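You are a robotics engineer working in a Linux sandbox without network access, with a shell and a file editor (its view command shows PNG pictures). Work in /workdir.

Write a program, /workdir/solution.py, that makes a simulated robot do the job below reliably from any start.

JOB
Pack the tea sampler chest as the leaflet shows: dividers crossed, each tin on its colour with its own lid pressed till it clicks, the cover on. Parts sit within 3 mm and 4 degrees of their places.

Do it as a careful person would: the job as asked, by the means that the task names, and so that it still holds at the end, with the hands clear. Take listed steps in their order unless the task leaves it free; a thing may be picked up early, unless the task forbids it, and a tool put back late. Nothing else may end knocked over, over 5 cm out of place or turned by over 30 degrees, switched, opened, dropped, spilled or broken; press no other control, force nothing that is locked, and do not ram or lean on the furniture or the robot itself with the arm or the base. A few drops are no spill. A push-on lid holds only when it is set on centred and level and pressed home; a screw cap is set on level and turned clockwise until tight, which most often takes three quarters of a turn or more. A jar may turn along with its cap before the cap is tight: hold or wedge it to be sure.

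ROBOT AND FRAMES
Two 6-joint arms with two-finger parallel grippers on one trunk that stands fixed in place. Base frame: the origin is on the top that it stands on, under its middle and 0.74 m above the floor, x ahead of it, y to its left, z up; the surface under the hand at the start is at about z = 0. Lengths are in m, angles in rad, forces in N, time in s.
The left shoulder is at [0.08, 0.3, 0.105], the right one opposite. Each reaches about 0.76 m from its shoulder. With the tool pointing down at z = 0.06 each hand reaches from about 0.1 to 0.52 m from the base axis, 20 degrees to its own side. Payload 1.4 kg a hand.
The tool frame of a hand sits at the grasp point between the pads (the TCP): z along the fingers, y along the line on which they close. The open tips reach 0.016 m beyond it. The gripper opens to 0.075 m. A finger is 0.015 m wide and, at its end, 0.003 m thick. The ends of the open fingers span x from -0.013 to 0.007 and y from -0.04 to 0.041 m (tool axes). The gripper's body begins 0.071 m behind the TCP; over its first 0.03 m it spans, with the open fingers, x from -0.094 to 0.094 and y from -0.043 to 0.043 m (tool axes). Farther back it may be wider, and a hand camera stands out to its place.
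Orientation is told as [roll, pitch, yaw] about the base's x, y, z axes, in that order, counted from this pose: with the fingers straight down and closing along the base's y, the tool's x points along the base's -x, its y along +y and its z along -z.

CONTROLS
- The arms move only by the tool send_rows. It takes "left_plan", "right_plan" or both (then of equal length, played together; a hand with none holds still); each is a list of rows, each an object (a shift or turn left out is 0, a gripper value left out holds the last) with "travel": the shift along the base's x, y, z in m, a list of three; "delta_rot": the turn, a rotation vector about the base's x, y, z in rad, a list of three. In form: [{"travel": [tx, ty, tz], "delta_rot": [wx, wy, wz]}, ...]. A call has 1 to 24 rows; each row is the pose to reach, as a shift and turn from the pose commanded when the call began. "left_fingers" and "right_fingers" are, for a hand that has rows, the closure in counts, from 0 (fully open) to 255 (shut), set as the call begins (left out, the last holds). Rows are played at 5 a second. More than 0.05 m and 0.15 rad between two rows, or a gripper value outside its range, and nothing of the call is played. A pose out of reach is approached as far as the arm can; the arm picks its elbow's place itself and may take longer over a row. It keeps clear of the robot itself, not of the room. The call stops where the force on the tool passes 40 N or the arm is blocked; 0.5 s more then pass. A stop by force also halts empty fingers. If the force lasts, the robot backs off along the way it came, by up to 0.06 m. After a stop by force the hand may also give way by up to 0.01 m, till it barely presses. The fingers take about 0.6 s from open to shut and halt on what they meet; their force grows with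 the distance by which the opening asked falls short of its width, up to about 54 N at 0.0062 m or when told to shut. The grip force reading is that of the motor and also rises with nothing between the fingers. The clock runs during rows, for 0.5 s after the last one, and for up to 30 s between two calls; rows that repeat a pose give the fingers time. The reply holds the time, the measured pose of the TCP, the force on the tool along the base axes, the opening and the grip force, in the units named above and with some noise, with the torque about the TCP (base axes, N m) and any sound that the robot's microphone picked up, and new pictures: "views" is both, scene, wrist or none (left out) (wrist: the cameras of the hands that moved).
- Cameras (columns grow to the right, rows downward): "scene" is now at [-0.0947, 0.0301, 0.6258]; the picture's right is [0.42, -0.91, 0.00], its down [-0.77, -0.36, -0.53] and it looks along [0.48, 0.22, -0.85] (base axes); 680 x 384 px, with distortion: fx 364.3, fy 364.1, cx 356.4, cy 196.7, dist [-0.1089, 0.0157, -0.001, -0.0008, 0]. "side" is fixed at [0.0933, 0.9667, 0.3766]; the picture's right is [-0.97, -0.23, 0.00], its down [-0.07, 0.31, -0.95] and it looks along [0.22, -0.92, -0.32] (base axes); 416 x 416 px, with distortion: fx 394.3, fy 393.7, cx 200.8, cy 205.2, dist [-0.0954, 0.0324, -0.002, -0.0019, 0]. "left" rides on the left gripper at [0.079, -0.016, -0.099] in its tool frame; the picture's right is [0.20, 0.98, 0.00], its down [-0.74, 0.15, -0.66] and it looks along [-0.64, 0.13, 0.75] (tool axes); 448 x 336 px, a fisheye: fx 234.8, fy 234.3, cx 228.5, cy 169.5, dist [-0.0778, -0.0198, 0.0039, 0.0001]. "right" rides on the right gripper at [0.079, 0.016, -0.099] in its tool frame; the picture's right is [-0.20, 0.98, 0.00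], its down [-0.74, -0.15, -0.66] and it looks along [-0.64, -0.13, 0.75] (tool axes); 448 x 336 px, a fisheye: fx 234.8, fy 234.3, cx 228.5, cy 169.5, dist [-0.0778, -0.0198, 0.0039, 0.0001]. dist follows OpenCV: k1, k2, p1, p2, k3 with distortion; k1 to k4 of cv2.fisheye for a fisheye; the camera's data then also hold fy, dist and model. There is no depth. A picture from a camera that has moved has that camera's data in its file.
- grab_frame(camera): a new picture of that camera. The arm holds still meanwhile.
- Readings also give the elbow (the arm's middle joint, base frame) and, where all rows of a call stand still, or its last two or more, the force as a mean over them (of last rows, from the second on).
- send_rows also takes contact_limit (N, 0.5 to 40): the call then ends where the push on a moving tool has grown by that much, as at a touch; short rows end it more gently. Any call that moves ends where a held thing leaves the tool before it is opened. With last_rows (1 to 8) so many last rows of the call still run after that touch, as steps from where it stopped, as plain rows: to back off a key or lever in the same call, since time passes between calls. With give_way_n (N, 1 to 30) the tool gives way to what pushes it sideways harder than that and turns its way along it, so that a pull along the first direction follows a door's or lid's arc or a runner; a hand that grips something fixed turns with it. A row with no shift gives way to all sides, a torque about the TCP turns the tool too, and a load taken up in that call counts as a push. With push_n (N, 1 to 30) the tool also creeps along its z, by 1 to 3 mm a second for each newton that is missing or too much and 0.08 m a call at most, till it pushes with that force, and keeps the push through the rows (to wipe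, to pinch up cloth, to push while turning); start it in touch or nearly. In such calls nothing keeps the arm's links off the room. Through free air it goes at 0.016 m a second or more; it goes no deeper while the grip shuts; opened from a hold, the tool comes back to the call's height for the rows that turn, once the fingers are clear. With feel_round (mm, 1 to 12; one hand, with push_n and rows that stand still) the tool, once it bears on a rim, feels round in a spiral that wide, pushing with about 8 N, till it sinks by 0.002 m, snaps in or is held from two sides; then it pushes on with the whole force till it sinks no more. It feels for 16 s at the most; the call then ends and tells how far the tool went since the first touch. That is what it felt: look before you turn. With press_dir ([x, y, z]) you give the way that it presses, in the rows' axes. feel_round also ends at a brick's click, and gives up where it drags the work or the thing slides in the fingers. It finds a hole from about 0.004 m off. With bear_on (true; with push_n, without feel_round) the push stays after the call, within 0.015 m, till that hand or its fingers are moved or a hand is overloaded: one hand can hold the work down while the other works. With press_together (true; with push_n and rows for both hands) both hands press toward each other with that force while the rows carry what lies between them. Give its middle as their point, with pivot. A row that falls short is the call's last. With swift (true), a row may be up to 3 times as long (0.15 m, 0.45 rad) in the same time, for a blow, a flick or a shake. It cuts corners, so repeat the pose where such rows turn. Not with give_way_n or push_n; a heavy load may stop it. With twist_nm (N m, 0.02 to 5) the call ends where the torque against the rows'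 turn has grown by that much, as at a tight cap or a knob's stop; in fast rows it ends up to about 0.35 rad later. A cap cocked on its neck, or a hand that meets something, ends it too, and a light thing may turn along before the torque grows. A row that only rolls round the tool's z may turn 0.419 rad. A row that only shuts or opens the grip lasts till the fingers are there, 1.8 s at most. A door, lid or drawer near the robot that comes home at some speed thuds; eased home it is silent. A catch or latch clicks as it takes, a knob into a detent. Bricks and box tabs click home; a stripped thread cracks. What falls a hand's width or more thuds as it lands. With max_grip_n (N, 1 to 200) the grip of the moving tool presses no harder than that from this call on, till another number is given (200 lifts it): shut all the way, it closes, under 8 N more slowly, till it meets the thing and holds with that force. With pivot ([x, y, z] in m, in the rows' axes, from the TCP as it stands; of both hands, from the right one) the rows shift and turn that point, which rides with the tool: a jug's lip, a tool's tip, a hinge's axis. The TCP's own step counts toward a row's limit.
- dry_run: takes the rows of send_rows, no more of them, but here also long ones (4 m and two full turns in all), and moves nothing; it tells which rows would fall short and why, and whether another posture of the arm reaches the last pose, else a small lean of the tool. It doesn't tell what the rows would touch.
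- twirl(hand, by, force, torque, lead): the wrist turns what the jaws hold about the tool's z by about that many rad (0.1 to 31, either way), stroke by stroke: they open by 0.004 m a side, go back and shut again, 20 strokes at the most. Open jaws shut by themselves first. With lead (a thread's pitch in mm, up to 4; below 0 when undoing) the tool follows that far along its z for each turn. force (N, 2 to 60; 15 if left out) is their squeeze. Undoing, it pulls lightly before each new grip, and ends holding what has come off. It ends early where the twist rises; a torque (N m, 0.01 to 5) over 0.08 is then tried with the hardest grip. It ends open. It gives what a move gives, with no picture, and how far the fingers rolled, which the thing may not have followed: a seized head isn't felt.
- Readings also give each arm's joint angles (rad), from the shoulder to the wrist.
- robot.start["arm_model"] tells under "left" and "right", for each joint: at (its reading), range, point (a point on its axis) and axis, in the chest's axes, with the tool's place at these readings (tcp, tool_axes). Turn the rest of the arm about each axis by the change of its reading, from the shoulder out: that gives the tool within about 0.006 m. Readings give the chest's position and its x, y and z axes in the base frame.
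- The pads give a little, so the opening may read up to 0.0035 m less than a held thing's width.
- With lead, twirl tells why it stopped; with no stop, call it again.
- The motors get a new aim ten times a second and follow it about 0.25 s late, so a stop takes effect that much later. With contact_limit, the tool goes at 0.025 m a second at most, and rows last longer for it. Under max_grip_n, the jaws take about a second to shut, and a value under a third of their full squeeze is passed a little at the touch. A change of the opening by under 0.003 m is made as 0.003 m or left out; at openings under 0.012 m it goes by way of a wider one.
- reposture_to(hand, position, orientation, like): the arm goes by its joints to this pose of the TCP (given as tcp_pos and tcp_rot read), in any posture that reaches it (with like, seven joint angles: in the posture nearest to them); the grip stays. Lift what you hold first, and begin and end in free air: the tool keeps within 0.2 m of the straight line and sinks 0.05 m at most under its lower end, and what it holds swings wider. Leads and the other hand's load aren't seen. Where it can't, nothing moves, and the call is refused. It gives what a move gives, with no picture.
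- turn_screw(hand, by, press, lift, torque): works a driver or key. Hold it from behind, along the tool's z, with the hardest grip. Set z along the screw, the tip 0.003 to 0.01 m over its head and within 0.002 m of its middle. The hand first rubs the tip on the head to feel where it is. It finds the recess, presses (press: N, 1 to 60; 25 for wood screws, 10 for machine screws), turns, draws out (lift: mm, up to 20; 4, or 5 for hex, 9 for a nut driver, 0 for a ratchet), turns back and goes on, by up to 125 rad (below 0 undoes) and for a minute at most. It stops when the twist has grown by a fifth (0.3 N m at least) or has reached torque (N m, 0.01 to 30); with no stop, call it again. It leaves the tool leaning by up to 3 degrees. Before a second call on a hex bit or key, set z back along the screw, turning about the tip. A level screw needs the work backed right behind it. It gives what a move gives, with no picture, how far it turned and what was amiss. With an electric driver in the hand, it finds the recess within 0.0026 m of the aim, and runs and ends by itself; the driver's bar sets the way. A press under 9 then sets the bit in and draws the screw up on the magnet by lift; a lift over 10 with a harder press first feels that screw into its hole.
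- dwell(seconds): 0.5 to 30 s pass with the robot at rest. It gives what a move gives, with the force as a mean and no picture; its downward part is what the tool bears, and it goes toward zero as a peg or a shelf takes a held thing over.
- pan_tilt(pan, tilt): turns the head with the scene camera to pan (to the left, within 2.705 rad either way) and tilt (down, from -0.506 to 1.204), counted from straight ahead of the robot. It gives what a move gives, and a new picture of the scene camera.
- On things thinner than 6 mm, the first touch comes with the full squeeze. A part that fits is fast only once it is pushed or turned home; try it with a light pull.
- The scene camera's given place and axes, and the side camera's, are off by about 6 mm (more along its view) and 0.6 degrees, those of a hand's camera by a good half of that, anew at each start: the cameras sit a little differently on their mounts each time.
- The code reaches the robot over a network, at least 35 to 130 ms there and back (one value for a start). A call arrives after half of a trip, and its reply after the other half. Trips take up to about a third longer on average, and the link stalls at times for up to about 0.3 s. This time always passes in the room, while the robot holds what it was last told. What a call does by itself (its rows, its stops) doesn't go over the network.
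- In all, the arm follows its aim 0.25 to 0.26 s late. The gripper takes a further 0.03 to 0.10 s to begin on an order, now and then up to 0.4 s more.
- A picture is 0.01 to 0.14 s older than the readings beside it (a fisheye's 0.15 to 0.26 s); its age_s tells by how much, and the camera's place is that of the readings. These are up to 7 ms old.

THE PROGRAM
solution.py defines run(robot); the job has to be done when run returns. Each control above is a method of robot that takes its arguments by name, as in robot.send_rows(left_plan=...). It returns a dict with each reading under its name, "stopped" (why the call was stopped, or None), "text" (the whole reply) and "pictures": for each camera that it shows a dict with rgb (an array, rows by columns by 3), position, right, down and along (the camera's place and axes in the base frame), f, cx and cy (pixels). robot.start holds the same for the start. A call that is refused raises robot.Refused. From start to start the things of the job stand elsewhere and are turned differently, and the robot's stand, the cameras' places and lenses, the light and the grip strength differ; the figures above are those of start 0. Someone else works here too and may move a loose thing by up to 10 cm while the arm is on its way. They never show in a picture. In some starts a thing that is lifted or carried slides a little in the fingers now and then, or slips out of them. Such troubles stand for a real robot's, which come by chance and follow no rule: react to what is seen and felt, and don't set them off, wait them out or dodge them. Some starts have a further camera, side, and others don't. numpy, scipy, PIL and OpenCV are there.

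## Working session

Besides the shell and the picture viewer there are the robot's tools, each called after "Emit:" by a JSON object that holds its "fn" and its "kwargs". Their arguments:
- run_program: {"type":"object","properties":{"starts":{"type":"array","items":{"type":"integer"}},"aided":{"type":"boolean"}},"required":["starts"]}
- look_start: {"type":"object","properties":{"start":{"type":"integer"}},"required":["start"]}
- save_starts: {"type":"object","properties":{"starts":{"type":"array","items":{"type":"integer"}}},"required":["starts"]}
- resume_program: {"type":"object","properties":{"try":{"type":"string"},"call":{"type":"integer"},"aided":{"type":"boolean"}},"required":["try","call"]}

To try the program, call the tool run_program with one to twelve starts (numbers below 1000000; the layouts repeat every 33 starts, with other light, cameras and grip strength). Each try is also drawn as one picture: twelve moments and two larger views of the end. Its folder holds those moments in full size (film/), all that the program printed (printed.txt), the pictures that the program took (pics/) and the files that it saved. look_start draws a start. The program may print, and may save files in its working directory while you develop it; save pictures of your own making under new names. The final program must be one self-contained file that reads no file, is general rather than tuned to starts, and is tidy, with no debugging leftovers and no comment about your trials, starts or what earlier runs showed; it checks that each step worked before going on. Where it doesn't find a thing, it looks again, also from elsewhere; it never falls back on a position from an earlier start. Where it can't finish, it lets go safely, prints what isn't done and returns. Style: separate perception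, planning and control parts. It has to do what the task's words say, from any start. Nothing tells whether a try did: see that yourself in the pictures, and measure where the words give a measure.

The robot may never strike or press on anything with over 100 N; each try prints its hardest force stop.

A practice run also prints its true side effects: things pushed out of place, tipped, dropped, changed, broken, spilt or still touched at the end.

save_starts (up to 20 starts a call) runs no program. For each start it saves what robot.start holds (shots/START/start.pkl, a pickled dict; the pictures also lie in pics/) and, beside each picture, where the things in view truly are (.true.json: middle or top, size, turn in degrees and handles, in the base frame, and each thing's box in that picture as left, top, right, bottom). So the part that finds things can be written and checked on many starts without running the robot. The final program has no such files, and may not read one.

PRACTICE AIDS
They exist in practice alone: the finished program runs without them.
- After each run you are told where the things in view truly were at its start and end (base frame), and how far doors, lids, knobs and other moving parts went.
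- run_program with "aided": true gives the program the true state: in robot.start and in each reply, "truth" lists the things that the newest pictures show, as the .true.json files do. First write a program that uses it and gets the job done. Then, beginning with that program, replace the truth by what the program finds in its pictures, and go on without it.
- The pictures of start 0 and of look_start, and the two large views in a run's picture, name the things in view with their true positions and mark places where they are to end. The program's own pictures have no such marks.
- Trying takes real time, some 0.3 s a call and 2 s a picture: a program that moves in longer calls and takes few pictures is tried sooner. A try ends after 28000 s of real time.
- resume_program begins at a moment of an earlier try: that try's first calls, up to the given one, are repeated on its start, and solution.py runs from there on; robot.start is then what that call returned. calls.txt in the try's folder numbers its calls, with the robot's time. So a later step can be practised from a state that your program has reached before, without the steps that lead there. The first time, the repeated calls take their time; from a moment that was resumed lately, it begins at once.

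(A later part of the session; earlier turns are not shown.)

View /workdir/runs/039_start81/film.png

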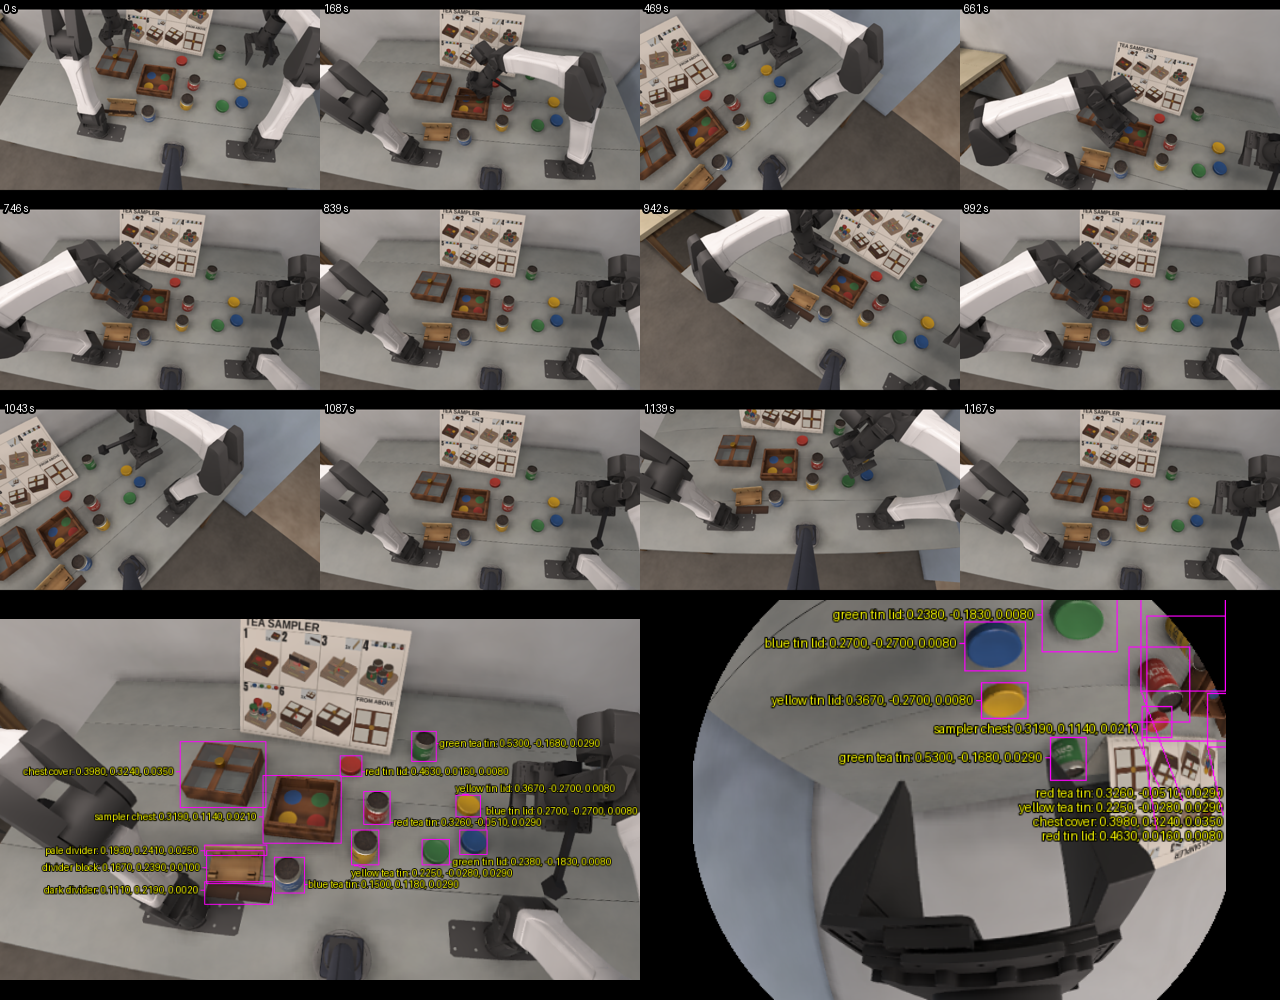

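```bash
cd /workdir; sed -n 1,60p runs/039_start81/notes.txt | cut -c1-250 | sed -n 10,60p; cat tools/pair.py; cat src/c_vision.py
```

```text
[14/6]     home 0 [ 0.1 -0.1 -3.5]
[14/6]   grip miss [ 0.1 -0.1 -3.5 -0.   0.  -0. ]
[17/7]       look right che=177/210 dd=29/33 cov=381/580 blo=110/146 pd=44/54 bt=14/15
[17/7]       truth dd [ 1.  -0.8 -0.2] yaw -0 tilt 1/0
[20/8]       look scene lea=66/77 che=469/503 cov=535/634 blo=122/135 pd=88/96 bt=93/111 yt=105/115 rt=116/121 gt=43/43 gl=80/91 bl=76/82 yl=53/58 rl=23/23
[20/9]       look right che=422/452 dd=10/16 cov=215/339 pd!24/45 blo=98/117 bt=107/134 rl=68/70
[20/9]       truth dd [ 0.2 -0.4 -1.2] yaw 0 tilt 1/1
[23/10]       look right che=407/439 dd!7/17 cov=128/177 pd=33/52 blo=92/112 bt=100/125 rl=70/70
[23/10]       truth dd [ 0.4 -0.2 -1.2] yaw 0 tilt 0/2
[23/10]     home 0 [-8.   0.8 -5.7]
[24/10]     home 1 [-0.8 -0.3  0.3]
[25/10]     home 2 [0.6 1.3 4.2]
[26/10]     home 3 [0.5 1.2 1.7]
[27/10]     home 4 [-0.6 -0.1 -1. ]
[28/11]       look right che=408/435 dd=12/19 cov=164/247 yt=11/15 pd=44/61 blo=95/115 bt=99/126 rl=53/53
[28/11]       truth dd [ 8.6  1.7 -1.5] yaw -7 tilt 0/2
[28/11]   aim [ 0.6  0.1 38. ] [ 0.6  0.7 38.   0.1 -0.1 -0.1]
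[28/11]     home 0 [-0.6 -0.7 -1. ]
[29/11]     home 1 [0.7 0.8 3.5]
[30/11]     home 2 [-0.6 -0.7 -1.3]
[31/11]     home 3 [-0.5 -0.6 -0.8]
[32/11]     home 4 [0.  0.  0.2]
[33/12]       look right che=396/432 dd=5/11 cov=162/237 yt=12/17 pd=40/61 blo=94/113 bt=102/126 rl=54/54
[33/12]       truth dd [ 8.2  2.5 -2. ] yaw -7 tilt 0/2
[33/12]   aim [-0.  -0.  36.8] [ 0.2  0.5 36.5  0.1  0.1 -0.1]
[34/12]   lower 26 [ 0.2  0.6 29.   0.2 -0.  -0.1]
[35/12]   lower -3 [-1.6  2.5 25.1  1.8  0.2  0.2]
[37/13]       look scene lea=71/78 che=379/429 cov=554/635 blo=124/139 pd=70/97 bt=94/111 yt=101/115 rt=106/113 gl=80/90 bl=76/86 yl=37/41
[37/14]       look right che=391/431 dd=6/11 cov=176/265 yt=12/17 pd=40/60 blo=92/109 bt=102/127 rl=50/51
[37/14]       truth dd [ 9.   2.3 -2.3] yaw -7 tilt 2/4
[39/15]       look right che=424/456 dd=6/11 cov!176/301 pd=38/53 blo=97/120 bt=103/126 rl=52/53
[39/15]       truth dd [ 8.9  2.3 -2.6] yaw -7 tilt 0/2
[39/15]     home 0 [ 2.2 -1.3 -7.9]
[40/15]     home 1 [ 0.6  0.4 -0.7]
[41/15]     home 2 [0.9 0.8 2.4]
[42/15]     home 3 [0.4 0.1 1.8]
[43/15]     home 4 [0.4 0.1 2. ]
[44/15]     home 5 [0.3 0.1 1.1]
[45/16]       look right che=403/434 dd=13/19 cov=164/236 yt=14/20 pd=33/58 blo=92/113 bt=101/126 rl=56/56
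[45/16]       truth dd [ 9.2  2.  -3.1] yaw -7 tilt 1/2
[45/16]   aim [-0.3 -0.1 35.9] [ 0.1 -0.2 35.4 -0.6  0.2 -0.2]
[46/16]   lower 26 [ 1.   0.9 29.5 -0.2 -0.1 -0.2]
[47/16]   lower -3 [-1.2  2.8 23.4  1.6  0.1 -0. ]
[49/17]       look scene lea=72/78 che=376/438 cov=552/636 blo=124/138 pd=69/97 bt=94/111 yt=103/115 rt=110/115 gl=82/90 bl=77/85 yl=34/39
[49/18]       look right che=401/440 dd!5/11 cov=182/270 pd=39/58 blo=92/113 bt=104/127 rl=52/53
[49/18]       truth dd [ 8.9  2.2 -3.9] yaw -7 tilt 2/5
[51/19]       look right che=416/453 dd!5/10 cov!177/317 pd=36/54 blo=95/117 bt=100/127 rl=55/55
[51/19]       truth dd [ 9.   2.2 -3.2] yaw -6 tilt 0/4
[51/19]     home 0 [ 1.  -1.8 -9.3]
[52/19]     home 1 [-0.  -0.8 -1.5]
[53/19]     home 2 [-0.4 -1.2  0.2]
# overlay + raw crops for given RUN:look:x0,y0,x1,y1
from look import *
ims=[];labs=[];S=float(os.environ.get('S',3))
for a in sys.argv[1:]:
    run,k,*b=a.split(':');L=load(run);W,v=redo(L,int(k))
    if b and b[0] in W.things:
        t=W.things[b[0]];c=v.picture.project(carry(inverse(v.camera.world()),carry(t.world(),t.middle)));h=int(b[1]) if len(b)>1 else 70
        H,Wd=v.picture.rgb.shape[:2];x=int(np.clip(c[0]-h,0,Wd-2*h));y=int(np.clip(c[1]-h,0,H-2*h));box=(x,y,x+2*h,y+2*h);s=S*70/h
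    else: box=eval(b[0]) if b else None;s=S
    ims+=[draw(v.picture,list(v.fits.values()),s,box),draw(v.picture,[],s,box)];labs+=[a,'']
    print(a,' '.join('%s%s%d/%d'%(short(t.name),'=' if f.accepted else '!',f.found,f.expected) for t,f in v.fits.items() if f.expected))
mont(ims,'/workdir/tmp/m.png',int(os.environ.get('C',4)),labels=labs)
# ======================================================================================
# Perception: pictures, colours and the fitting of models to edges
# ======================================================================================

# Log colours against the table top: red over green, blue over green, brightness; then how
# widely the hue and the brightness stray.
MATERIALS = {
    "table": (0.0, 0.0, -0.1, 0.05, 0.35), "hidden": (0.0, 0.0, -1.0, 0.3, 1.0),
    "finger": (0.02, 0.02, -0.95, 0.06, 0.4), "paper": (0.04, -0.04, 0.25, 0.06, 0.3),
    "red": (0.95, -0.11, -0.7, 0.07, 0.4), "yellow": (0.26, -1.18, -0.4, 0.07, 0.4),
    "green": (-0.52, -0.46, -0.7, 0.08, 0.4), "blue": (-0.44, 0.47, -0.6, 0.08, 0.4),
    "red label": (0.7, -0.09, -0.68, 0.08, 0.55), "yellow label": (0.24, -0.92, -0.55, 0.08, 0.55),
    "green label": (-0.38, -0.34, -0.75, 0.09, 0.55), "blue label": (-0.3, 0.37, -0.65, 0.09, 0.55),
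    "wood": (0.41, -0.31, -0.85, 0.06, 0.5), "floor": (0.43, -0.36, -0.85, 0.06, 0.45),
    "block": (0.28, -0.36, -0.6, 0.06, 0.4), "pale": (0.2, -0.37, -0.3, 0.06, 0.4),
    "dark": (0.23, -0.16, -1.1, 0.1, 0.55), "brass": (0.29, -1.05, -0.8, 0.1, 0.6),
    "glass": (0.0, 0.01, -0.4, 0.08, 0.35), "steel": (0.03, -0.04, -0.2, 0.1, 0.5),
    "tea": (0.12, -0.04, -0.98, 0.07, 0.35), "print": (0.26, -0.23, -0.65, 0.07, 0.6),
}
MATERIAL_INDEX = {name: index for index, name in enumerate(MATERIALS)}
MATERIAL_TABLE = np.array(list(MATERIALS.values()), np.float32)
TABLE, HIDDEN = MATERIAL_INDEX["table"], MATERIAL_INDEX["hidden"]


def likeness(tones, material):
    """How well log colours suit a material (an index, or one per colour), from 0 to 1."""
    u, v, light, hue_spread, light_spread = np.moveaxis(MATERIAL_TABLE[material], -1, 0)
    strength = np.hypot(u, v)
    cos, sin = np.cos(np.arctan2(v, u)), np.sin(np.arctan2(v, u))
    along = np.arcsinh((tones[..., 0] * cos + tones[..., 1] * sin) / 0.12) - np.arcsinh(strength / 0.12)
    along = along * np.hypot(0.12, strength) / (hue_spread + 0.27 * strength)
    across = (tones[..., 1] * cos - tones[..., 0] * sin) / (hue_spread + 0.04 * strength)
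    misfit = along ** 2 + across ** 2 + ((tones[..., 2] - light) / light_spread) ** 2
    return (1 + misfit / 8) ** -4


class Picture:
    """One camera picture with its lens, its stated pose and its white balance."""

    def __init__(self, shot):
        self.rgb = np.asarray(shot["rgb"], np.float32)
        self.focal = np.array([shot["f"], shot.get("fy", shot["f"])])
        self.centre = np.array([shot["cx"], shot["cy"]])
        self.dist = np.r_[shot.get("dist", []), np.zeros(5)][:5]
        self.fisheye = shot.get("model") == "fisheye"
        axes = np.array([shot["right"], shot["down"], shot["along"]], float).T
        self.pose = rigid(Rotation.from_matrix(axes).as_matrix(), shot["position"])
        logs = np.log(self.rgb[::3, ::3].reshape(-1, 3) + 6)
        logs = logs[logs.mean(1) > np.percentile(logs.mean(1), 35)]
        casts = logs - logs.mean(1, keepdims=True)
        cast = np.zeros(3)
        for width in (0.15, 0.08, 0.05):
            grey = np.abs(casts - cast).max(1) < width
            cast = np.median(casts[grey], 0) if grey.any() else cast
        self.white = (cast + np.percentile(logs[grey].mean(1) if grey.any() else logs, 35)).astype(np.float32)

    def tones(self, rgb):
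        logs = np.log(np.maximum(rgb, 0) + 6) - self.white
        return np.stack([logs[..., 0] - logs[..., 1], logs[..., 2] - logs[..., 1], logs.mean(-1)], -1)

    def project(self, points):
        """Pixels of points that are given in the camera's frame."""
        k = self.dist
        if self.fisheye:
            radius = norm(points[..., :2]) + 1e-12
            angle = np.minimum(np.arctan2(radius, points[..., 2]), 1.6)
            square = angle ** 2
            scale = angle * (1 + square * (k[0] + square * (k[1] + square * (k[2] + square * k[3])))) / radius
            return points[..., :2] * scale[..., None] * self.focal + self.centre
        flat = points[..., :2] / np.maximum(points[..., 2:], 1e-3)
        x, y, square = flat[..., 0], flat[..., 1], np.minimum((flat ** 2).sum(-1), 2.5)
        skew = np.stack([2 * k[2] * x * y + k[3] * (square + 2 * x * x),
                         2 * k[3] * x * y + k[2] * (square + 2 * y * y)], -1) * (square < 2.5)[..., None]
        scale = 1 + square * (k[0] + square * (k[1] + square * k[4]))
        return (flat * scale[..., None] + skew) * self.focal + self.centre

    def shows(self, pixels, border=3):
        height, width = self.rgb.shape[:2]
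        inside = ((pixels > border) & (pixels < [width - 1 - border, height - 1 - border])).all(-1)
        if self.fisheye:
            inside &= norm(pixels - self.centre) < 0.95 * self.focal[0] - border
        return inside

    def sample(self, pixels, image=None):
        pixels = pixels.astype(np.float32)
        return cv2.remap(self.rgb if image is None else image, pixels[..., 0], pixels[..., 1],
                         cv2.INTER_LINEAR, borderMode=cv2.BORDER_REPLICATE)


def cast_rays(bodies, camera, rays):
    """For rays in the camera's frame: the distance, material, body, solid and upward part of
    the normal of the first thing that each meets."""
    count = len(rays)
    depth, material = np.full(count, np.inf), np.full(count, TABLE)
    owner, part, facing_up = np.full(count, -1), np.full(count, -1), np.ones(count)
    for index, body in enumerate(bodies):
        world = body.world()
        view = inverse(world) @ camera
        eye, local = view[:3, 3], rays @ view[:3, :3].T
        offset = body.middle - eye
        near = np.flatnonzero(offset @ offset - np.maximum(local @ offset, 0) ** 2 < body.size ** 2)
        for number, solid in enumerate(body.solids if len(near) else ()):
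            reach, normals = solid.hit(eye, local[near])
            first = reach < depth[near]
            chosen, normals = near[first], normals[first]
            depth[chosen], owner[chosen], part[chosen] = reach[first], index, number
            material[chosen] = np.where(abs(normals[:, 2]) > 0.9, MATERIAL_INDEX[solid.ends], MATERIAL_INDEX[solid.material])
            facing_up[chosen] = normals @ world[2, :3]
    return depth, material, owner, part, facing_up


class Outline:
    """The edges of some bodies that a camera should see, with the materials on both their sides."""

    SIDE_STEP = 1.6

    def __init__(self, picture, camera, bodies, wanted):
        self.picture, self.camera, self.bodies = picture, camera, bodies
        rows = []
        for body in wanted:
            view = inverse(camera.world()) @ body.world()
            for number, solid in enumerate(body.solids):
                points, tangents = solid.edges(inverse(view)[:3, 3])
                rows.append(np.c_[carry(view, points), tangents @ view[:3, :3].T,
                                  np.tile([bodies.index(body), number], (len(points), 1))])
        rows = np.vstack(rows)
        across = np.cross(unit(rows[:, :3]), rows[:, 3:6])
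        keep = picture.shows(picture.project(rows[:, :3]), 4) & (rows[:, 2] > 0.01) & (norm(across) > 0.25)
        points, across, owner, part = rows[keep, :3], unit(across[keep]), *rows[keep, 6:].T.astype(int)
        rays, distance = unit(points), norm(points)
        step = across * self.SIDE_STEP / picture.focal[0]
        cast = cast_rays(bodies, camera.world(), unit(np.vstack([rays - step, rays + step, rays])))
        depth, material, met, met_part, facing_up = (np.reshape(values, (3, -1)) for values in cast)
        own = (met[:2] == owner) & (met_part[:2] == part)
        covered = (depth[:2] < distance - 4 * MM) & (met[:2] != owner)
        contrast = norm((MATERIAL_TABLE[material[0], :3] - MATERIAL_TABLE[material[1], :3]) * [1, 1, 0.5])
        brighter = np.where(contrast < 0.15, np.round(facing_up[1] - facing_up[0]), 0)
        crease = (brighter != 0) & own.all(0) & (material[0] == MATERIAL_INDEX["wood"])
        keep = ((depth[2] > distance - 1.2 * MM) & own.any(0) & ~covered.any(0)
                & (material[:2] != HIDDEN).all(0) & ((contrast >= 0.15) | crease))
        self.points, self.owner = points[keep], owner[keep]
        self.material, self.brighter, self.behind = material[:2, keep], brighter[keep], (met[:2] != owner)[:, keep]
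        self.bleed = np.clip(2 * (MATERIAL_TABLE[self.material[0], 2] - MATERIAL_TABLE[self.material[1], 2]), -1, 1)
        self.plainness = np.clip(contrast[keep] / 0.55, 0.5, 1) ** 2
        self.pixels = picture.project(self.points)
        slopes = np.stack([picture.project(self.points + 1e-5 * axis) - self.pixels for axis in np.eye(3)], -1) / 1e-5
        along = unit(np.einsum("nij,nj->ni", slopes, np.cross(across[keep], rays[keep])))
        self.normals = np.c_[along[:, 1], -along[:, 0]]
        self.normals *= np.sign(np.einsum("ni,nij,nj->n", self.normals, slopes, across[keep]))[:, None]
        self.pull = np.einsum("ni,nij->nj", self.normals, slopes)

    def jacobian(self, coordinates):
        """How many pixels each edge point moves along its normal for each (node, axis)."""
        twists, eye = {}, inverse(self.camera.world())
        for node in {node for node, _ in coordinates}:
            moves = np.array([body.rides_on(node) for body in self.bodies])[self.owner] * 1.0 - self.camera.rides_on(node)
            twists[node] = np.zeros((len(self.points), 6))
            if moves.any():
                frame = eye @ node.world()
                lever = np.cross(self.points - frame[:3, 3], self.pull)
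                twists[node] = moves[:, None] * np.c_[self.pull @ frame[:3, :3], lever @ frame[:3, :3]]
        return np.stack([twists[node][:, axis] for node, axis in coordinates], 1)

    def search(self, reach):
        """Offsets along the normals, and how much each looks like the expected edge."""
        offsets = np.arange(-reach - 3, reach + 3.01, 0.5)
        line = self.pixels[:, None] + self.normals[:, None] * offsets[:, None]
        along = np.c_[-self.normals[:, 1], self.normals[:, 0]][:, None]
        profile = np.mean([self.picture.sample(line + k * along) for k in (-1, 0, 1)], axis=0)
        slope = norm(gaussian_filter1d(profile, 1.2, axis=1, order=1))
        smooth = self.picture.tones(uniform_filter1d(profile, 3, axis=1))
        sides = smooth[:, 2:-10], smooth[:, 10:-2]
        own = [likeness(sides[k], self.material[k][:, None]) for k in (0, 1)]
        swapped = [likeness(sides[k], self.material[1 - k][:, None]) for k in (0, 1)]
        for k in (0, 1):
            unlike = 0.3 * (1 - swapped[k] / (own[1 - k] + 1e-6))
            own[k] = np.where(self.behind[k][:, None], np.maximum(own[k], unlike), own[k])
        fit = np.sqrt(own[0] * own[1])
        told = own[0] * own[1] / (own[0] * own[1] + own[0] * swapped[1] + swapped[0] * own[1] + 1e-9)
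        shading = np.clip((sides[1][..., 2] - sides[0][..., 2]) * self.brighter[:, None] / 0.3, 0, 1)
        change = norm(sides[1] - sides[0])
        match = np.sqrt(fit) * np.where(self.brighter[:, None] != 0, 0.7 * shading, np.clip(2.5 * told - 0.7, 0, 1))
        left, middle, right = slope[:, 5:-7], slope[:, 6:-6], slope[:, 7:-5]
        peak = (middle >= left) & (middle > right) & self.picture.shows(line[:, 6:-6])
        fine = 0.25 * (right - left) / np.maximum(2 * middle - left - right, 1e-6)
        score = peak * match * np.clip(change / 0.25, 0, 1) * middle / maximum_filter1d(middle, 7, axis=1).clip(1e-6)
        return offsets[6:-6] + peak * fine, score


def on_top(spread, pose):
    """A spread along the axes of a level top, as it is along those of a thing that rests there."""
    return spread[[2, 1, 0, 5, 4, 3]] if on_its_side(pose) else spread


def loose(x=0.0, y=0.0, z=0.0, roll=0.0, pitch=0.0, yaw=0.0):
    """Standard deviations along a node's own axes, given in millimetres and degrees."""
    return np.r_[np.array([x, y, z]) * MM, np.array([roll, pitch, yaw]) * DEG]


class Belief:
    """One joint Gaussian over the errors of all poses that are not exactly known."""

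    def __init__(self):
        self.coordinates = []
        self.covariance = np.zeros((0, 0))

    def reset(self, node, spread=np.zeros(6)):
        """Forgets what was known of the node's pose and gives it a new uncertainty."""
        keep = [index for index, (owner, _) in enumerate(self.coordinates) if owner is not node]
        axes = np.flatnonzero(spread)
        self.coordinates = [self.coordinates[index] for index in keep] + [(node, axis) for axis in axes]
        self.covariance = block_diag(self.covariance[np.ix_(keep, keep)], np.diag(spread[axes] ** 2))

    def blur(self, node, spread, frame=np.eye(4)):
        """Adds uncertainty along and about the axes of a frame that rides on the node."""
        axes, lever = frame[:3, :3], np.cross(frame[:3, 3], frame[:3, :3].T).T
        twists = np.block([[axes, lever], [0 * axes, axes]]) * spread
        growth = np.array([twists[axis] * (owner is node) for owner, axis in self.coordinates])
        self.covariance = self.covariance + growth @ growth.T

    def tie(self, followers, leaders, slopes):
        """Makes the errors of some nodes follow those of others."""
        rows, columns = ([owner in nodes for owner, _ in self.coordinates] for nodes in (followers, leaders))
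        mixing = np.eye(len(self.coordinates))
        mixing[np.ix_(rows, columns)] = slopes
        self.covariance = mixing @ self.covariance @ mixing.T

    def poses(self):
        return {node: node.pose for node, _ in self.coordinates}

    def move(self, origins, errors):
        twists = {node: np.zeros(6) for node in origins}
        for (node, axis), error in zip(self.coordinates, errors):
            twists[node][axis] = error
        for node, twist in twists.items():
            node.pose = origins[node] @ from_twist(twist)


@dataclass
class Fit:
    """How many edge points of a body were expected in a picture, and how many were found;
    faint edges count for less."""
    expected: float = 0.0
    found: float = 0.0
    accepted: bool = False

    @property
    def share(self):
        return self.found / max(self.expected, 1)


def best_guess(slopes, score):
    """A coarse search, over the likely errors, for the best match of all edge points."""
    generator = np.random.default_rng(0)
    chosen = generator.permutation(len(score))[:350]
    axes = np.linalg.svd(slopes[chosen], full_matrices=False)[2][:6]
    slopes, score = slopes[chosen] @ axes.T, score[chosen]
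    size, middle = len(axes), score.shape[1] // 2
    mean, spread = np.zeros(size), 1.3 * np.eye(size)
    for blur in (7, 5, 4, 3, 2.5, 2):
        soft = gaussian_filter1d(maximum_filter1d(score, 3, axis=1), blur, axis=1, mode="constant") * blur
        soft = np.pad(np.minimum(soft, 1.2), ((0, 0), (1, 1)))
        steps = mean + generator.standard_normal((700, size)) @ spread.T
        steps[0], steps[1] = 0, mean
        index = np.clip(np.rint(2 * steps @ slopes.T).astype(int) + middle + 1, 0, soft.shape[1] - 1)
        merit = soft[np.arange(len(soft)), index].mean(1) - 0.004 * (steps ** 2).sum(1)
        elite = steps[np.argsort(-merit)[:40]]
        mean = elite[:15].mean(0)
        spread = np.linalg.cholesky(np.atleast_2d(np.cov(elite.T)) + 1e-5 * np.eye(size))
    return mean @ axes


def fit_edges(picture, camera, bodies, wanted, belief, least_share=0.6):
    """Corrects the belief so that the edges of the wanted bodies lie on the picture's; if too
    few of them are found there, everything stays as it was."""
    origins, root = belief.poses(), np.linalg.cholesky(belief.covariance)
    state, fit = np.zeros(len(root)), Fit()
    for stage in range(3):
        outline = Outline(picture, camera, bodies, wanted)
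        count = len(outline.points)
        if count < 20:
            belief.move(origins, 0 * state)
            return Fit()
        slopes = outline.jacobian(belief.coordinates) @ root
        reach = (int(np.clip(3.5 * norm(slopes).mean() + 2, 4, 30)), 4, 3)[stage]
        offsets, score = outline.search(reach)
        step = np.r_[best_guess(slopes, score) if reach > 4 else 0 * state, 0]
        # One more unknown: blur lets the bright side of each edge bleed into the dark one.
        slopes, state, rows = np.c_[slopes, 0.35 * outline.bleed], np.r_[state, 0], np.arange(count)
        for width in (2.5, 2.0, 1.5, 1.2, 1.0) if stage < 2 else (1.5, 1.0, 0.8, 0.7, 0.7):
            misses = offsets - (slopes @ step)[:, None]
            merit = score / (1 + (misses / width) ** 2) ** 2
            best = merit.argmax(1)
            weight, miss = merit[rows, best] * min(1.5, 200 / count), misses[rows, best]
            information = slopes.T @ (slopes * weight[:, None]) + np.eye(len(state))
            step = step + np.linalg.solve(information, slopes.T @ (weight * miss) - state - step)
        state = (state + step)[:-1]
        belief.move(origins, root @ state)
    matched = (score[rows, best] > 0.15) & (np.abs(miss) < 1.0)
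    fit.expected, fit.found = outline.plainness.sum(), outline.plainness[matched].sum()
    fit.accepted = fit.share >= least_share and norm(state) < 6
    fit.debug, fit.strain = (outline, matched, miss, weight), norm(state)  # DEV
    if fit.accepted:
        belief.covariance = root @ np.linalg.inv(information)[:-1, :-1] @ root.T
    else:
        belief.move(origins, 0 * state)
    return fit


class TableMap:
    """A picture laid flat on the table top, in which things are sought by their colours."""

    CELL, CORNER, SHAPE = 3 * MM, np.array([-0.15, -0.81]), (480, 540)

    def __init__(self, picture, camera):
        self.camera = camera.world()
        self.rays = self._rays(np.indices(self.SHAPE).transpose(1, 2, 0))
        pixels = picture.project(self.rays)
        self.seen = picture.shows(pixels) & (self.rays[..., 2] > 0.1)
        self.tones = picture.tones(picture.sample(pixels))
        self.layers = {}

    def _rays(self, cells):
        spots = cells * self.CELL + self.CORNER
        return unit(carry(inverse(self.camera), np.concatenate([spots, 0 * spots[..., :1]], -1)))

    def _layer(self, material, width=1):
        if (material, width) not in self.layers:
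            layer = (likeness(self.tones, material) * self.seen).astype(np.float32)
            self.layers[material, width] = cv2.blur(layer, (width, width))
        return self.layers[material, width]

    def _seeds(self, thing, known, count):
        """Cells where much of the thing's main colour lies that no known body accounts for."""
        evidence = self._layer(MATERIAL_INDEX[thing.solids[0].material])
        cells = evidence > 0.2
        cells[cells] = cast_rays(known, self.camera, self.rays[cells])[2] < 0
        width = int(1.2 * thing.size / self.CELL)
        evidence = cv2.blur(evidence * cells, (width, width))
        seeds = []
        while len(seeds) < count and evidence.max() > 0.012:
            seeds.append(np.array(np.unravel_index(evidence.argmax(), self.SHAPE)))
            cv2.circle(evidence, seeds[-1][::-1].tolist(), int(0.9 * width), 0, -1)
        return seeds

    def _match(self, thing, parts, seed, posture, period):
        """The score and pose of the best match of the thing's colours near a seed."""
        generator = np.random.default_rng(0)
        stride = max(1, int(thing.size / 16 / self.CELL))
        eye, shrink = self.camera[:3, 3], 1 - thing.middle[2] / self.camera[2, 3]
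        centre = eye[:2] + (seed * self.CELL + self.CORNER - eye[:2]) * shrink
        half = int((thing.size + norm(centre - eye[:2]) / eye[2] * thing.middle[2]) / shrink / self.CELL / stride) + 2
        cells = seed + (np.indices((2 * half + 1,) * 2).reshape(2, -1).T - half) * stride
        rays, slides = self._rays(cells), (np.indices((25, 25)).reshape(2, -1).T - 12) * stride
        best = 0.0, None
        for yaw in np.arange(0, period + 1e-3, 10 * DEG):
            thing.pose = upright(*centre, 0, yaw) @ posture
            depth, material = cast_rays(parts, self.camera, rays)[:2]
            shown = (material != TABLE) & (material != HIDDEN)
            if shown.sum() <= 4 * (material == HIDDEN).sum():
                continue
            near = cv2.dilate(shown.reshape(2 * half + 1, -1).astype(np.uint8), np.ones((5, 5), np.uint8)).ravel() > 0
            gain = np.where(shown, eye[2] / -(rays @ self.camera[2, :3] * depth), 1 / shrink)
            score, total = 0, 0
            for index in np.unique(material[shown]):
                unlike = near & (likeness(MATERIAL_TABLE[:, :3], index) < 0.3)[material]
                weight = (material == index).sum() ** 0.4
                total += weight
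                for sign, mask in ((1, material == index), (-1, unlike)):
                    chosen = generator.permutation(np.flatnonzero(mask))[:70]
                    if len(chosen):
                        spots = (cells[chosen] + slides[:, None] * gain[chosen, None]).astype(np.float32)
                        values = cv2.remap(self._layer(index, stride), spots[..., 1], spots[..., 0], cv2.INTER_NEAREST)
                        score = score + sign * weight * values.mean(1)
            if score.max() / total > best[0]:
                best = score.max() / total, upright(*(centre + slides[score.argmax()] * self.CELL), 0, yaw) @ posture
        return best

    def candidates(self, thing, parts, known):
        """Likely poses of a thing, with the parts that ride on it, the best first."""
        pose = thing.pose
        seeds = self._seeds(thing, known, 3 if thing.kind.period else 6)
        matches = [self._match(thing, parts, seed, *posture) for seed in seeds for posture in thing.postures()]
        thing.pose = pose
        return sorted((match for match in matches if match[0] > 0.1), key=lambda match: -match[0])
```

```bash
cd /workdir/tools; S=2 C=2 python3 pair.py 039_start81:10 039_start81:11; cat ../src/e_planning.py
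```

```text
039_start81:10 che=407/439 dd!7/17 cov=128/177 pd=33/52 blo=92/112 bt=100/125 rl=70/70
039_start81:11 che=408/435 dd=12/19 cov=164/247 yt=11/15 pd=44/61 blo=95/115 bt=99/126 rl=53/53
# ======================================================================================
# Planning: seats, holds and routes
# ======================================================================================

TRAVEL_HEIGHT = 0.085


class Setback(Exception):
    """A step did not work out."""


def stance(position, heading, tilt, roll=0.0):
    """The tool's pose with its pads at a position and its fingers leaning toward a heading."""
    return upright(*position, heading) @ turn(0, roll) @ turn(1, -tilt) @ TOOL_DOWN @ inverse(PAD)


def packing_order(things):
    """The leaflet's steps: each thing with its seat."""
    chest = things["chest"]
    steps = [("dark divider", shift(z=FLOOR), chest), ("pale divider", upright(0, 0, FLOOR, np.pi / 2), chest)]
    steps += [(colour + " tin", shift(*np.array(SPOTS[colour]) * MM, FLOOR), chest) for colour in COLOURS]
    steps += [(colour + " lid", shift(z=LID_SEAT), things[colour + " tin"]) for colour in COLOURS]
    steps += [("cover", shift(z=LEDGE), chest)]
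    return [(things[name], Body("seat", (), pose, parent)) for name, pose, parent in steps]


def open_width(thing):
    """The opening with which the fingers come down round a thing."""
    packed = thing.parent is not None and thing.kind is not DIVIDER
    return release_width(thing) if packed else min(thing.kind.grip_width + 22 * MM, OPEN_WIDTH)


def release_width(thing):
    return thing.kind.grip_width + 11 * MM


def carrying(thing, target, height):
    """The tool's pose that holds the thing in its hand at a height over a target."""
    return raised(target.world() @ inverse(thing.pose), height)


def offset(thing, target):
    """How far a thing is from a target, along the base's axes."""
    return difference(thing.world(), target.world())


def straight(start, goal, step=0.02):
    """Poses along a straight line, without the start."""
    change = difference(goal, start)
    count = int(max(norm(change[:3]) / step, norm(change[3:]) / 0.1)) + 1
    return [displaced(start, change * (index + 1) / count) for index in range(count)]


@dataclass(order=True)
class Station:
    """The tool's pose in which a thing is taken or left, and how far it can rise from there."""
    cost: float = np.inf
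    rise: float = 0.0
    turn: float = 0.0


@dataclass
class Plan:
    """Which arm takes a thing, and how: the hold is the tool's pose in the thing's frame."""
    cost: float = np.inf
    side: str = None
    hold: np.ndarray = None
    rise: float = 0.0


class Planner:
    """Chooses holds and routes that an arm reaches with room to spare while the other one rests."""

    TILTS = np.array([-20, -10, -5, 0, 5, 10, 20, 30, 40, 45, 50, 55]) * DEG
    # Flatter fingers reach farther, but their camera cannot see a seat.
    FLAT_TILTS = np.array([60, 65, 68, 70]) * DEG
    # Where along a divider the pads may hold it, and what that costs.
    SLIDES = {-0.028: 0, -0.037: 0.8, -0.045: 1, -0.018: 2, -0.056: 4, 0.028: 1.5, 0.037: 2.5, 0.045: 3, 0.018: 3}
    # By how many degrees they may be askew to it as they close, which turns its block along, and what that costs.
    SKEWS = {0: 0, -12: 15, 12: 15}
    # Between which distances from its base an arm may swing from one place to another.
    RINGS = ((0, 1), (0.22, 0.46), (0.27, 0.36), (0.16, 0.19))
    # The hand takes on its new orientation during that swing, before it, or after it.
    TURNS = ((0, 1), (1, 1), (0, 0))
    LEAST_ROOM, LEAST_GAP, GOOD_GAP, GOOD_COST = 0.06, 1 * MM, 12 * MM, 9.0
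    # How far the hand's body and the arm keep from all else as a rule, and where there is no other way.
    MARGINS = (10 * MM, 5 * MM, 2 * MM)

    def __init__(self, world):
        self.world, self.failures, self.margin = world, [], self.MARGINS[0]

    def surroundings(self, side):
        """The rest of the robot, with the other arm at rest: bodies and their poses."""
        limb, = (limb for other, limb in self.world.limbs.items() if other != side)
        frames = limb.kinematics.frames(REST[limb.side])
        return [*((body, body.pose) for body in (self.world.mast, limb.foot, self.world.limbs[side].foot)),
                *zip(limb.links[:4], frames), *((body, frames[-1]) for body in [limb.tool] + limb.fingers)]

    def avoid(self, side, pose):
        """Makes poses like this one, in which something went wrong, cost more; that arm's other poses there too."""
        self.failures.append((side, pose))

    def reluctance(self, side, pose):
        changes = [difference(pose, failed) for other, failed in self.failures if other == side]
        return sum(1.2 + 4 * max(0, 1 - norm(change[3:]) / 0.6) for change in changes if norm(change[:3]) < 0.04)

    def room(self, side, pose):
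        limb = self.world.limbs[side]
        angles = limb.kinematics.solve(pose)
        return limb.kinematics.room(None if angles is None else angles - limb.offsets())

    def gaps(self, side, pose, width, without=None, load=None):
        """For each obstacle, the room to spare round the hand at a pose and round its load."""
        limb = self.world.limbs[side]
        frames = limb.kinematics.frames(limb.kinematics.solve(pose))
        fine = [carry(pose @ shift(0, sign * width / 2), finger.points) for finger, sign in zip(limb.fingers, (1, -1))]
        if load is not None:
            fine.append(carry(pose @ load.pose, load.points))
        groups = [np.vstack(fine), carry(pose, limb.tool.points),
                  np.vstack([carry(frames[index], limb.links[index].points) for index in (2, 3)])]
        points, group = np.vstack(groups), np.repeat(np.arange(3), [len(members) for members in groups])
        margin = np.array([0, 0.8, 1.5])[group] * self.margin
        gaps = [(thing.gap(points) - margin).min() for thing in self.world.known()
                if not thing.rides_on(without) and not thing.rides_on(load)]
        gaps += [body.gap(points, place).min() - self.margin for body, place in self.surroundings(side)]
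        gaps += [limb.links[index].gap(points[group < 2], frames[index]).min() - 2 * MM for index in (0, 1)]
        return np.array(gaps + [(points[:, 2] - margin)[group > 0].min()])

    def tightness(self, gaps):
        return ((np.maximum(self.GOOD_GAP - gaps, 0) / (7 * MM)) ** 2).sum()

    def station(self, side, thing, pose, hold, width):
        """The best of the turns in which a thing looks the same at a pose, for this hold;
        less room is enough once the thing is in the hand."""
        least_room, least_gap = (0.03, -3 * MM) if self.world.held(side) else (self.LEAST_ROOM, self.LEAST_GAP)
        full_rise, options = max(TRAVEL_HEIGHT - thing.lowest(pose), thing.kind.entry + 0.02), []
        for angle in np.arange(0, 2 * np.pi - 0.01, thing.kind.period or 15 * DEG):
            low = pose @ turn(2, angle) @ hold
            slant = abs(low[2, 1])
            room = self.room(side, low) if lean_of(low) > 108 * DEG and slant < 0.55 else -1
            for shortfall in np.arange(0, full_rise - thing.kind.entry - 0.012, 0.015) if room > least_room else ():
                least = min(room, self.room(side, raised(low, full_rise - shortfall)))
                if least > least_room:
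                    roll, spin = self.world.limbs[side].kinematics.solve(low)[4:]
                    cost = (max(0, 0.3 - least) / 0.2) ** 2 + shortfall / 0.015 + (spin / 2) ** 2 + (roll / 0.7) ** 2
                    cost += (slant / 0.3) ** 2 + self.reluctance(side, low)
                    options.append(Station(cost, full_rise - shortfall, angle))
                    break
        best = Station()
        for option in sorted(options):
            if option.cost < best.cost:
                low = pose @ turn(2, option.turn) @ hold
                gaps = np.minimum(self.gaps(side, low, width, thing), self.gaps(side, raised(low, option.rise), width, thing))
                if gaps.min() > least_gap:
                    option.cost += self.tightness(gaps)
                    best = min(best, option)
        return best

    def holds(self, thing, pose, exact):
        """The ways to hold a thing that rests in a pose, each with what it costs in itself, the cheapest first."""
        if on_its_side(pose):
            return [(0.0, stance((0, 0, 27 * MM), 0, tilt * DEG)) for tilt in range(-145, 146, 10)]
        height, holds = thing.kind.height - thing.kind.grip_depth, []
        for tilt in np.r_[self.TILTS, self.FLAT_TILTS if thing.kind is COVER and not exact else []]:
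            cost = (tilt / (15 * DEG) - 1) ** 2
            if thing.kind is DIVIDER:
                # A leaning fingertip's corner must stay over the lugs of the block.
                holds += [(cost + self.SLIDES[slide] + self.SKEWS[skew],
                           stance((slide, 0, height + 6 * MM * abs(np.sin(tilt))), skew * DEG, tilt))
                          for slide, skew in itertools.product(self.SLIDES, self.SKEWS)]
            else:
                hold = stance((-2 * MM, 0, height + 4 * MM) if tilt in self.FLAT_TILTS else (0, 0, height), 0, tilt)
                holds += [(cost, turn(2, heading * DEG) @ hold) for heading in range(0, 180 if thing.kind is COVER else 1, 15)]
        return sorted(holds, key=lambda pair: pair[0])

    def direct(self, thing, start, seat):
        """The best way for one arm to bring a thing from a pose to a seat."""
        best = Plan()
        for (cost, hold), side in itertools.product(self.holds(thing, start, seat.parent is not None), SIDES):
            if cost < best.cost:
                taking = self.station(side, thing, start, hold, open_width(thing))
                if cost + taking.cost < best.cost:
                    total, held = cost + taking.cost + 0.3 * self.world.limbs[side].rests(), squared(thing, inverse(hold))
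                    total += self.station(side, thing, seat.world(), inverse(held), release_width(thing)).cost
                    if total < best.cost:
                        best = Plan(total, side, turn(2, taking.turn) @ hold, taking.rise)
        return best

    def free_spots(self, thing):
        """Seats on the table between the arms where a thing can wait, the roomiest first."""
        grid = np.array(list(itertools.product(np.arange(0.14, 0.43, 0.02), np.arange(-0.24, 0.25, 0.02), [0.01])))
        others = [other for other in self.world.known() if not other.rides_on(thing)] + [self.world.mast]
        reach = norm(thing.points[:, :2]).max()
        ring = np.array([[np.cos(angle), np.sin(angle), 0] for angle in np.arange(0, 2 * np.pi, 20 * DEG)])
        points = (grid[:, None] + np.vstack([ring * reach, ring * reach / 2])).reshape(-1, 3)
        spare = np.min([other.gap(points) for other in others], axis=0).reshape(len(grid), -1).min(1)
        merit = np.where(spare > 0.015, np.minimum(spare, 0.04) - 0.1 * norm(grid[:, :2] - [0.27, 0]), -np.inf)
        while np.isfinite(merit.max()):
            x, y, _ = grid[merit.argmax()]
            merit[norm(grid[:, :2] - [x, y]) < 0.05] = -np.inf
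            yield Body("spot", (), upright(x, y, 0, yaw_of(thing.world())))

    def reachable(self, side, thing, seats):
        """The first seat at which an arm can leave the thing that it holds."""
        for seat in seats:
            if np.isfinite(self.station(side, thing, seat.world(), inverse(thing.pose), release_width(thing)).cost):
                return seat
        raise Setback("there is no place to leave it")

    def legs(self, thing, seat):
        """The ways on for a thing, each as the seat of the next leg and that of the one after it.
        A thing may wait for the other arm on the table; a fallen tin is first stood up there,
        and before that laid down another way if need be."""
        spots = [] if thing.kind is DIVIDER else list(itertools.islice(self.free_spots(thing), 4))
        if not on_its_side(thing.world()):
            return [(seat, None)] + [(spot, seat) for spot in spots]
        return [(spot, None) for spot in spots] + [(Body("spot", (), spot.pose @ turn(2, yaw) @ LYING), spot)
                                                   for spot in spots for yaw in np.arange(4) * np.pi / 2]

    def transfer(self, thing, seat):
        """How to take a thing that is bound for a seat, and where to bring it first."""
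        best, target, cost = Plan(), None, np.inf
        for margin in self.MARGINS:
            self.margin = margin
            for first, second in self.legs(thing, seat):
                if second is None or cost > self.GOOD_COST:
                    plan = self.direct(thing, thing.world(), first)
                    total = plan.cost
                    if second is not None and total < cost:
                        total += 3 + self.direct(thing, first.world(), second).cost
                    if total < cost:
                        best, target, cost = plan, first, total
            if target is not None:
                break
        return best, target

    def pressing(self, lid):
        """Which arm presses a lid, and how: with shut fingertips, best right under the wrist."""
        best, top = Plan(), carry(lid.world(), [0, 0, LID_HEIGHT + 3.5 * MM])
        for side, tilt in itertools.product(SIDES, np.arange(10, 51, 5) * DEG):
            x, y, _ = top - self.world.limbs[side].kinematics.base
            pose = stance(top, np.arctan2(y, x), tilt)
            cost = (tilt / (10 * DEG) - 1) ** 2 + 0.5 * self.world.limbs[side].rests() + self.reluctance(side, pose)
            if min(self.room(side, raised(pose, height)) for height in (-0.02, 0, 0.025)) > 0.12:
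                gaps = self.gaps(side, pose, 0.0, lid.parent)
                if gaps.min() > self.LEAST_GAP and cost + 2 * self.tightness(gaps) < best.cost:
                    best = Plan(cost + 2 * self.tightness(gaps), side, inverse(lid.world()) @ pose, 0.025)
        return best

    def vantages(self, thing):
        """Arms and tool poses for looking from several sides at the place where a thing was last seen."""
        place = thing.world()[:3, 3] * [1, 1, 0]
        for spin, side in itertools.product((0, 60 * DEG, -60 * DEG), SIDES):
            x, y, _ = place - self.world.limbs[side].kinematics.base
            pose = shift(*place) @ turn(2, np.arctan2(y, x) + spin) @ stance((-0.04, 0, 0.13), 0, 15 * DEG)
            if self.room(side, pose) > 0.1 and self.gaps(side, pose, OPEN_WIDTH).min() > self.GOOD_GAP:
                yield side, pose

    def swings(self, side, goal):
        """Chains of poses from where the tool is to a goal, round the arm's base and over all things."""
        limb = self.world.limbs[side]
        load, base = self.world.held(side), limb.kinematics.base

        def coordinates(pose):
            frame = pose @ PAD @ TOOL_DOWN
            x, y, z = frame[:3, 3] - base
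            heading, roll, pitch = Rotation.from_matrix(frame[:3, :3]).as_euler("ZXY")
            return np.array([np.hypot(x, y), np.arctan2(y, x), z, wrap(heading - np.arctan2(y, x)), -pitch, roll])

        def pose_at(radius, swing, z, heading, tilt, roll):
            return stance(base + [radius * np.cos(swing), radius * np.sin(swing), z], swing + heading, tilt, roll)

        ends = [coordinates(limb.tool.world()), coordinates(goal)]
        level = TRAVEL_HEIGHT + (load.kind.height - load.kind.grip_depth if load else 0.005)
        for turns, (near, far), extra in itertools.product(self.TURNS, self.RINGS, (0, 0.025, 0.05, -0.015)):
            vias = [np.r_[np.clip(end[0], near, far), end[1], max(end[2], level + extra), ends[which][3:]]
                    for end, which in zip(ends, turns)]
            corners, poses = [ends[0], *vias, ends[1]], []
            for a, b in zip(corners, corners[1:]):
                change = (b - a) * [1, max(a[0], b[0]), 1, 1, 1, 1]
                count = int(max(norm(change[:3]) / 0.03, (norm(change[3:]) + abs(b - a)[1]) / 0.11) + 0.9)
                poses += [pose_at(*(a + (b - a) * (index + 1) / count)) for index in range(count)]
            yield poses + [goal]

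    def arcs(self, side, goal):
        """Chains of poses to a goal in which all joints move evenly, but for the shoulder, which lifts the arm."""
        limb = self.world.limbs[side]
        start, end = limb.angles(), limb.kinematics.solve(goal)
        for lift in (0.2, 0.4) if end is not None else ():
            shares = np.linspace(0, 1, int(norm(end - start) / 0.1) + 6)[1:, None]
            angles = start + (end - start) * shares - lift * np.sin(np.pi * shares) * np.eye(6)[1]
            yield [limb.kinematics.forward(step) for step in angles]

    def route(self, side, goal, width):
        """The first chain of poses to a goal that leaves enough room, else the roomiest."""
        start, load = self.world.limbs[side].tool.world(), self.world.held(side)
        if min(self.room(side, end) for end in (start, goal)) < -0.5:
            return None
        needed = min(self.GOOD_GAP, *(self.gaps(side, end, width, load=load).min() - MM for end in (start, goal)))
        lowest = min((end @ PAD)[2, 3] for end in (start, goal)) - 5 * MM
        best, best_gap = None, min(0, needed)
        for poses in itertools.chain(self.swings(side, goal), self.arcs(side, goal)):
            if all(self.room(side, pose) > 0.02 and (pose @ PAD)[2, 3] > lowest for pose in poses):
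                gap = min(self.gaps(side, pose, width, load=load).min() for pose in poses)
                if gap >= needed:
                    return poses
                if gap > best_gap:
                    best, best_gap = poses, gap
        return best
```

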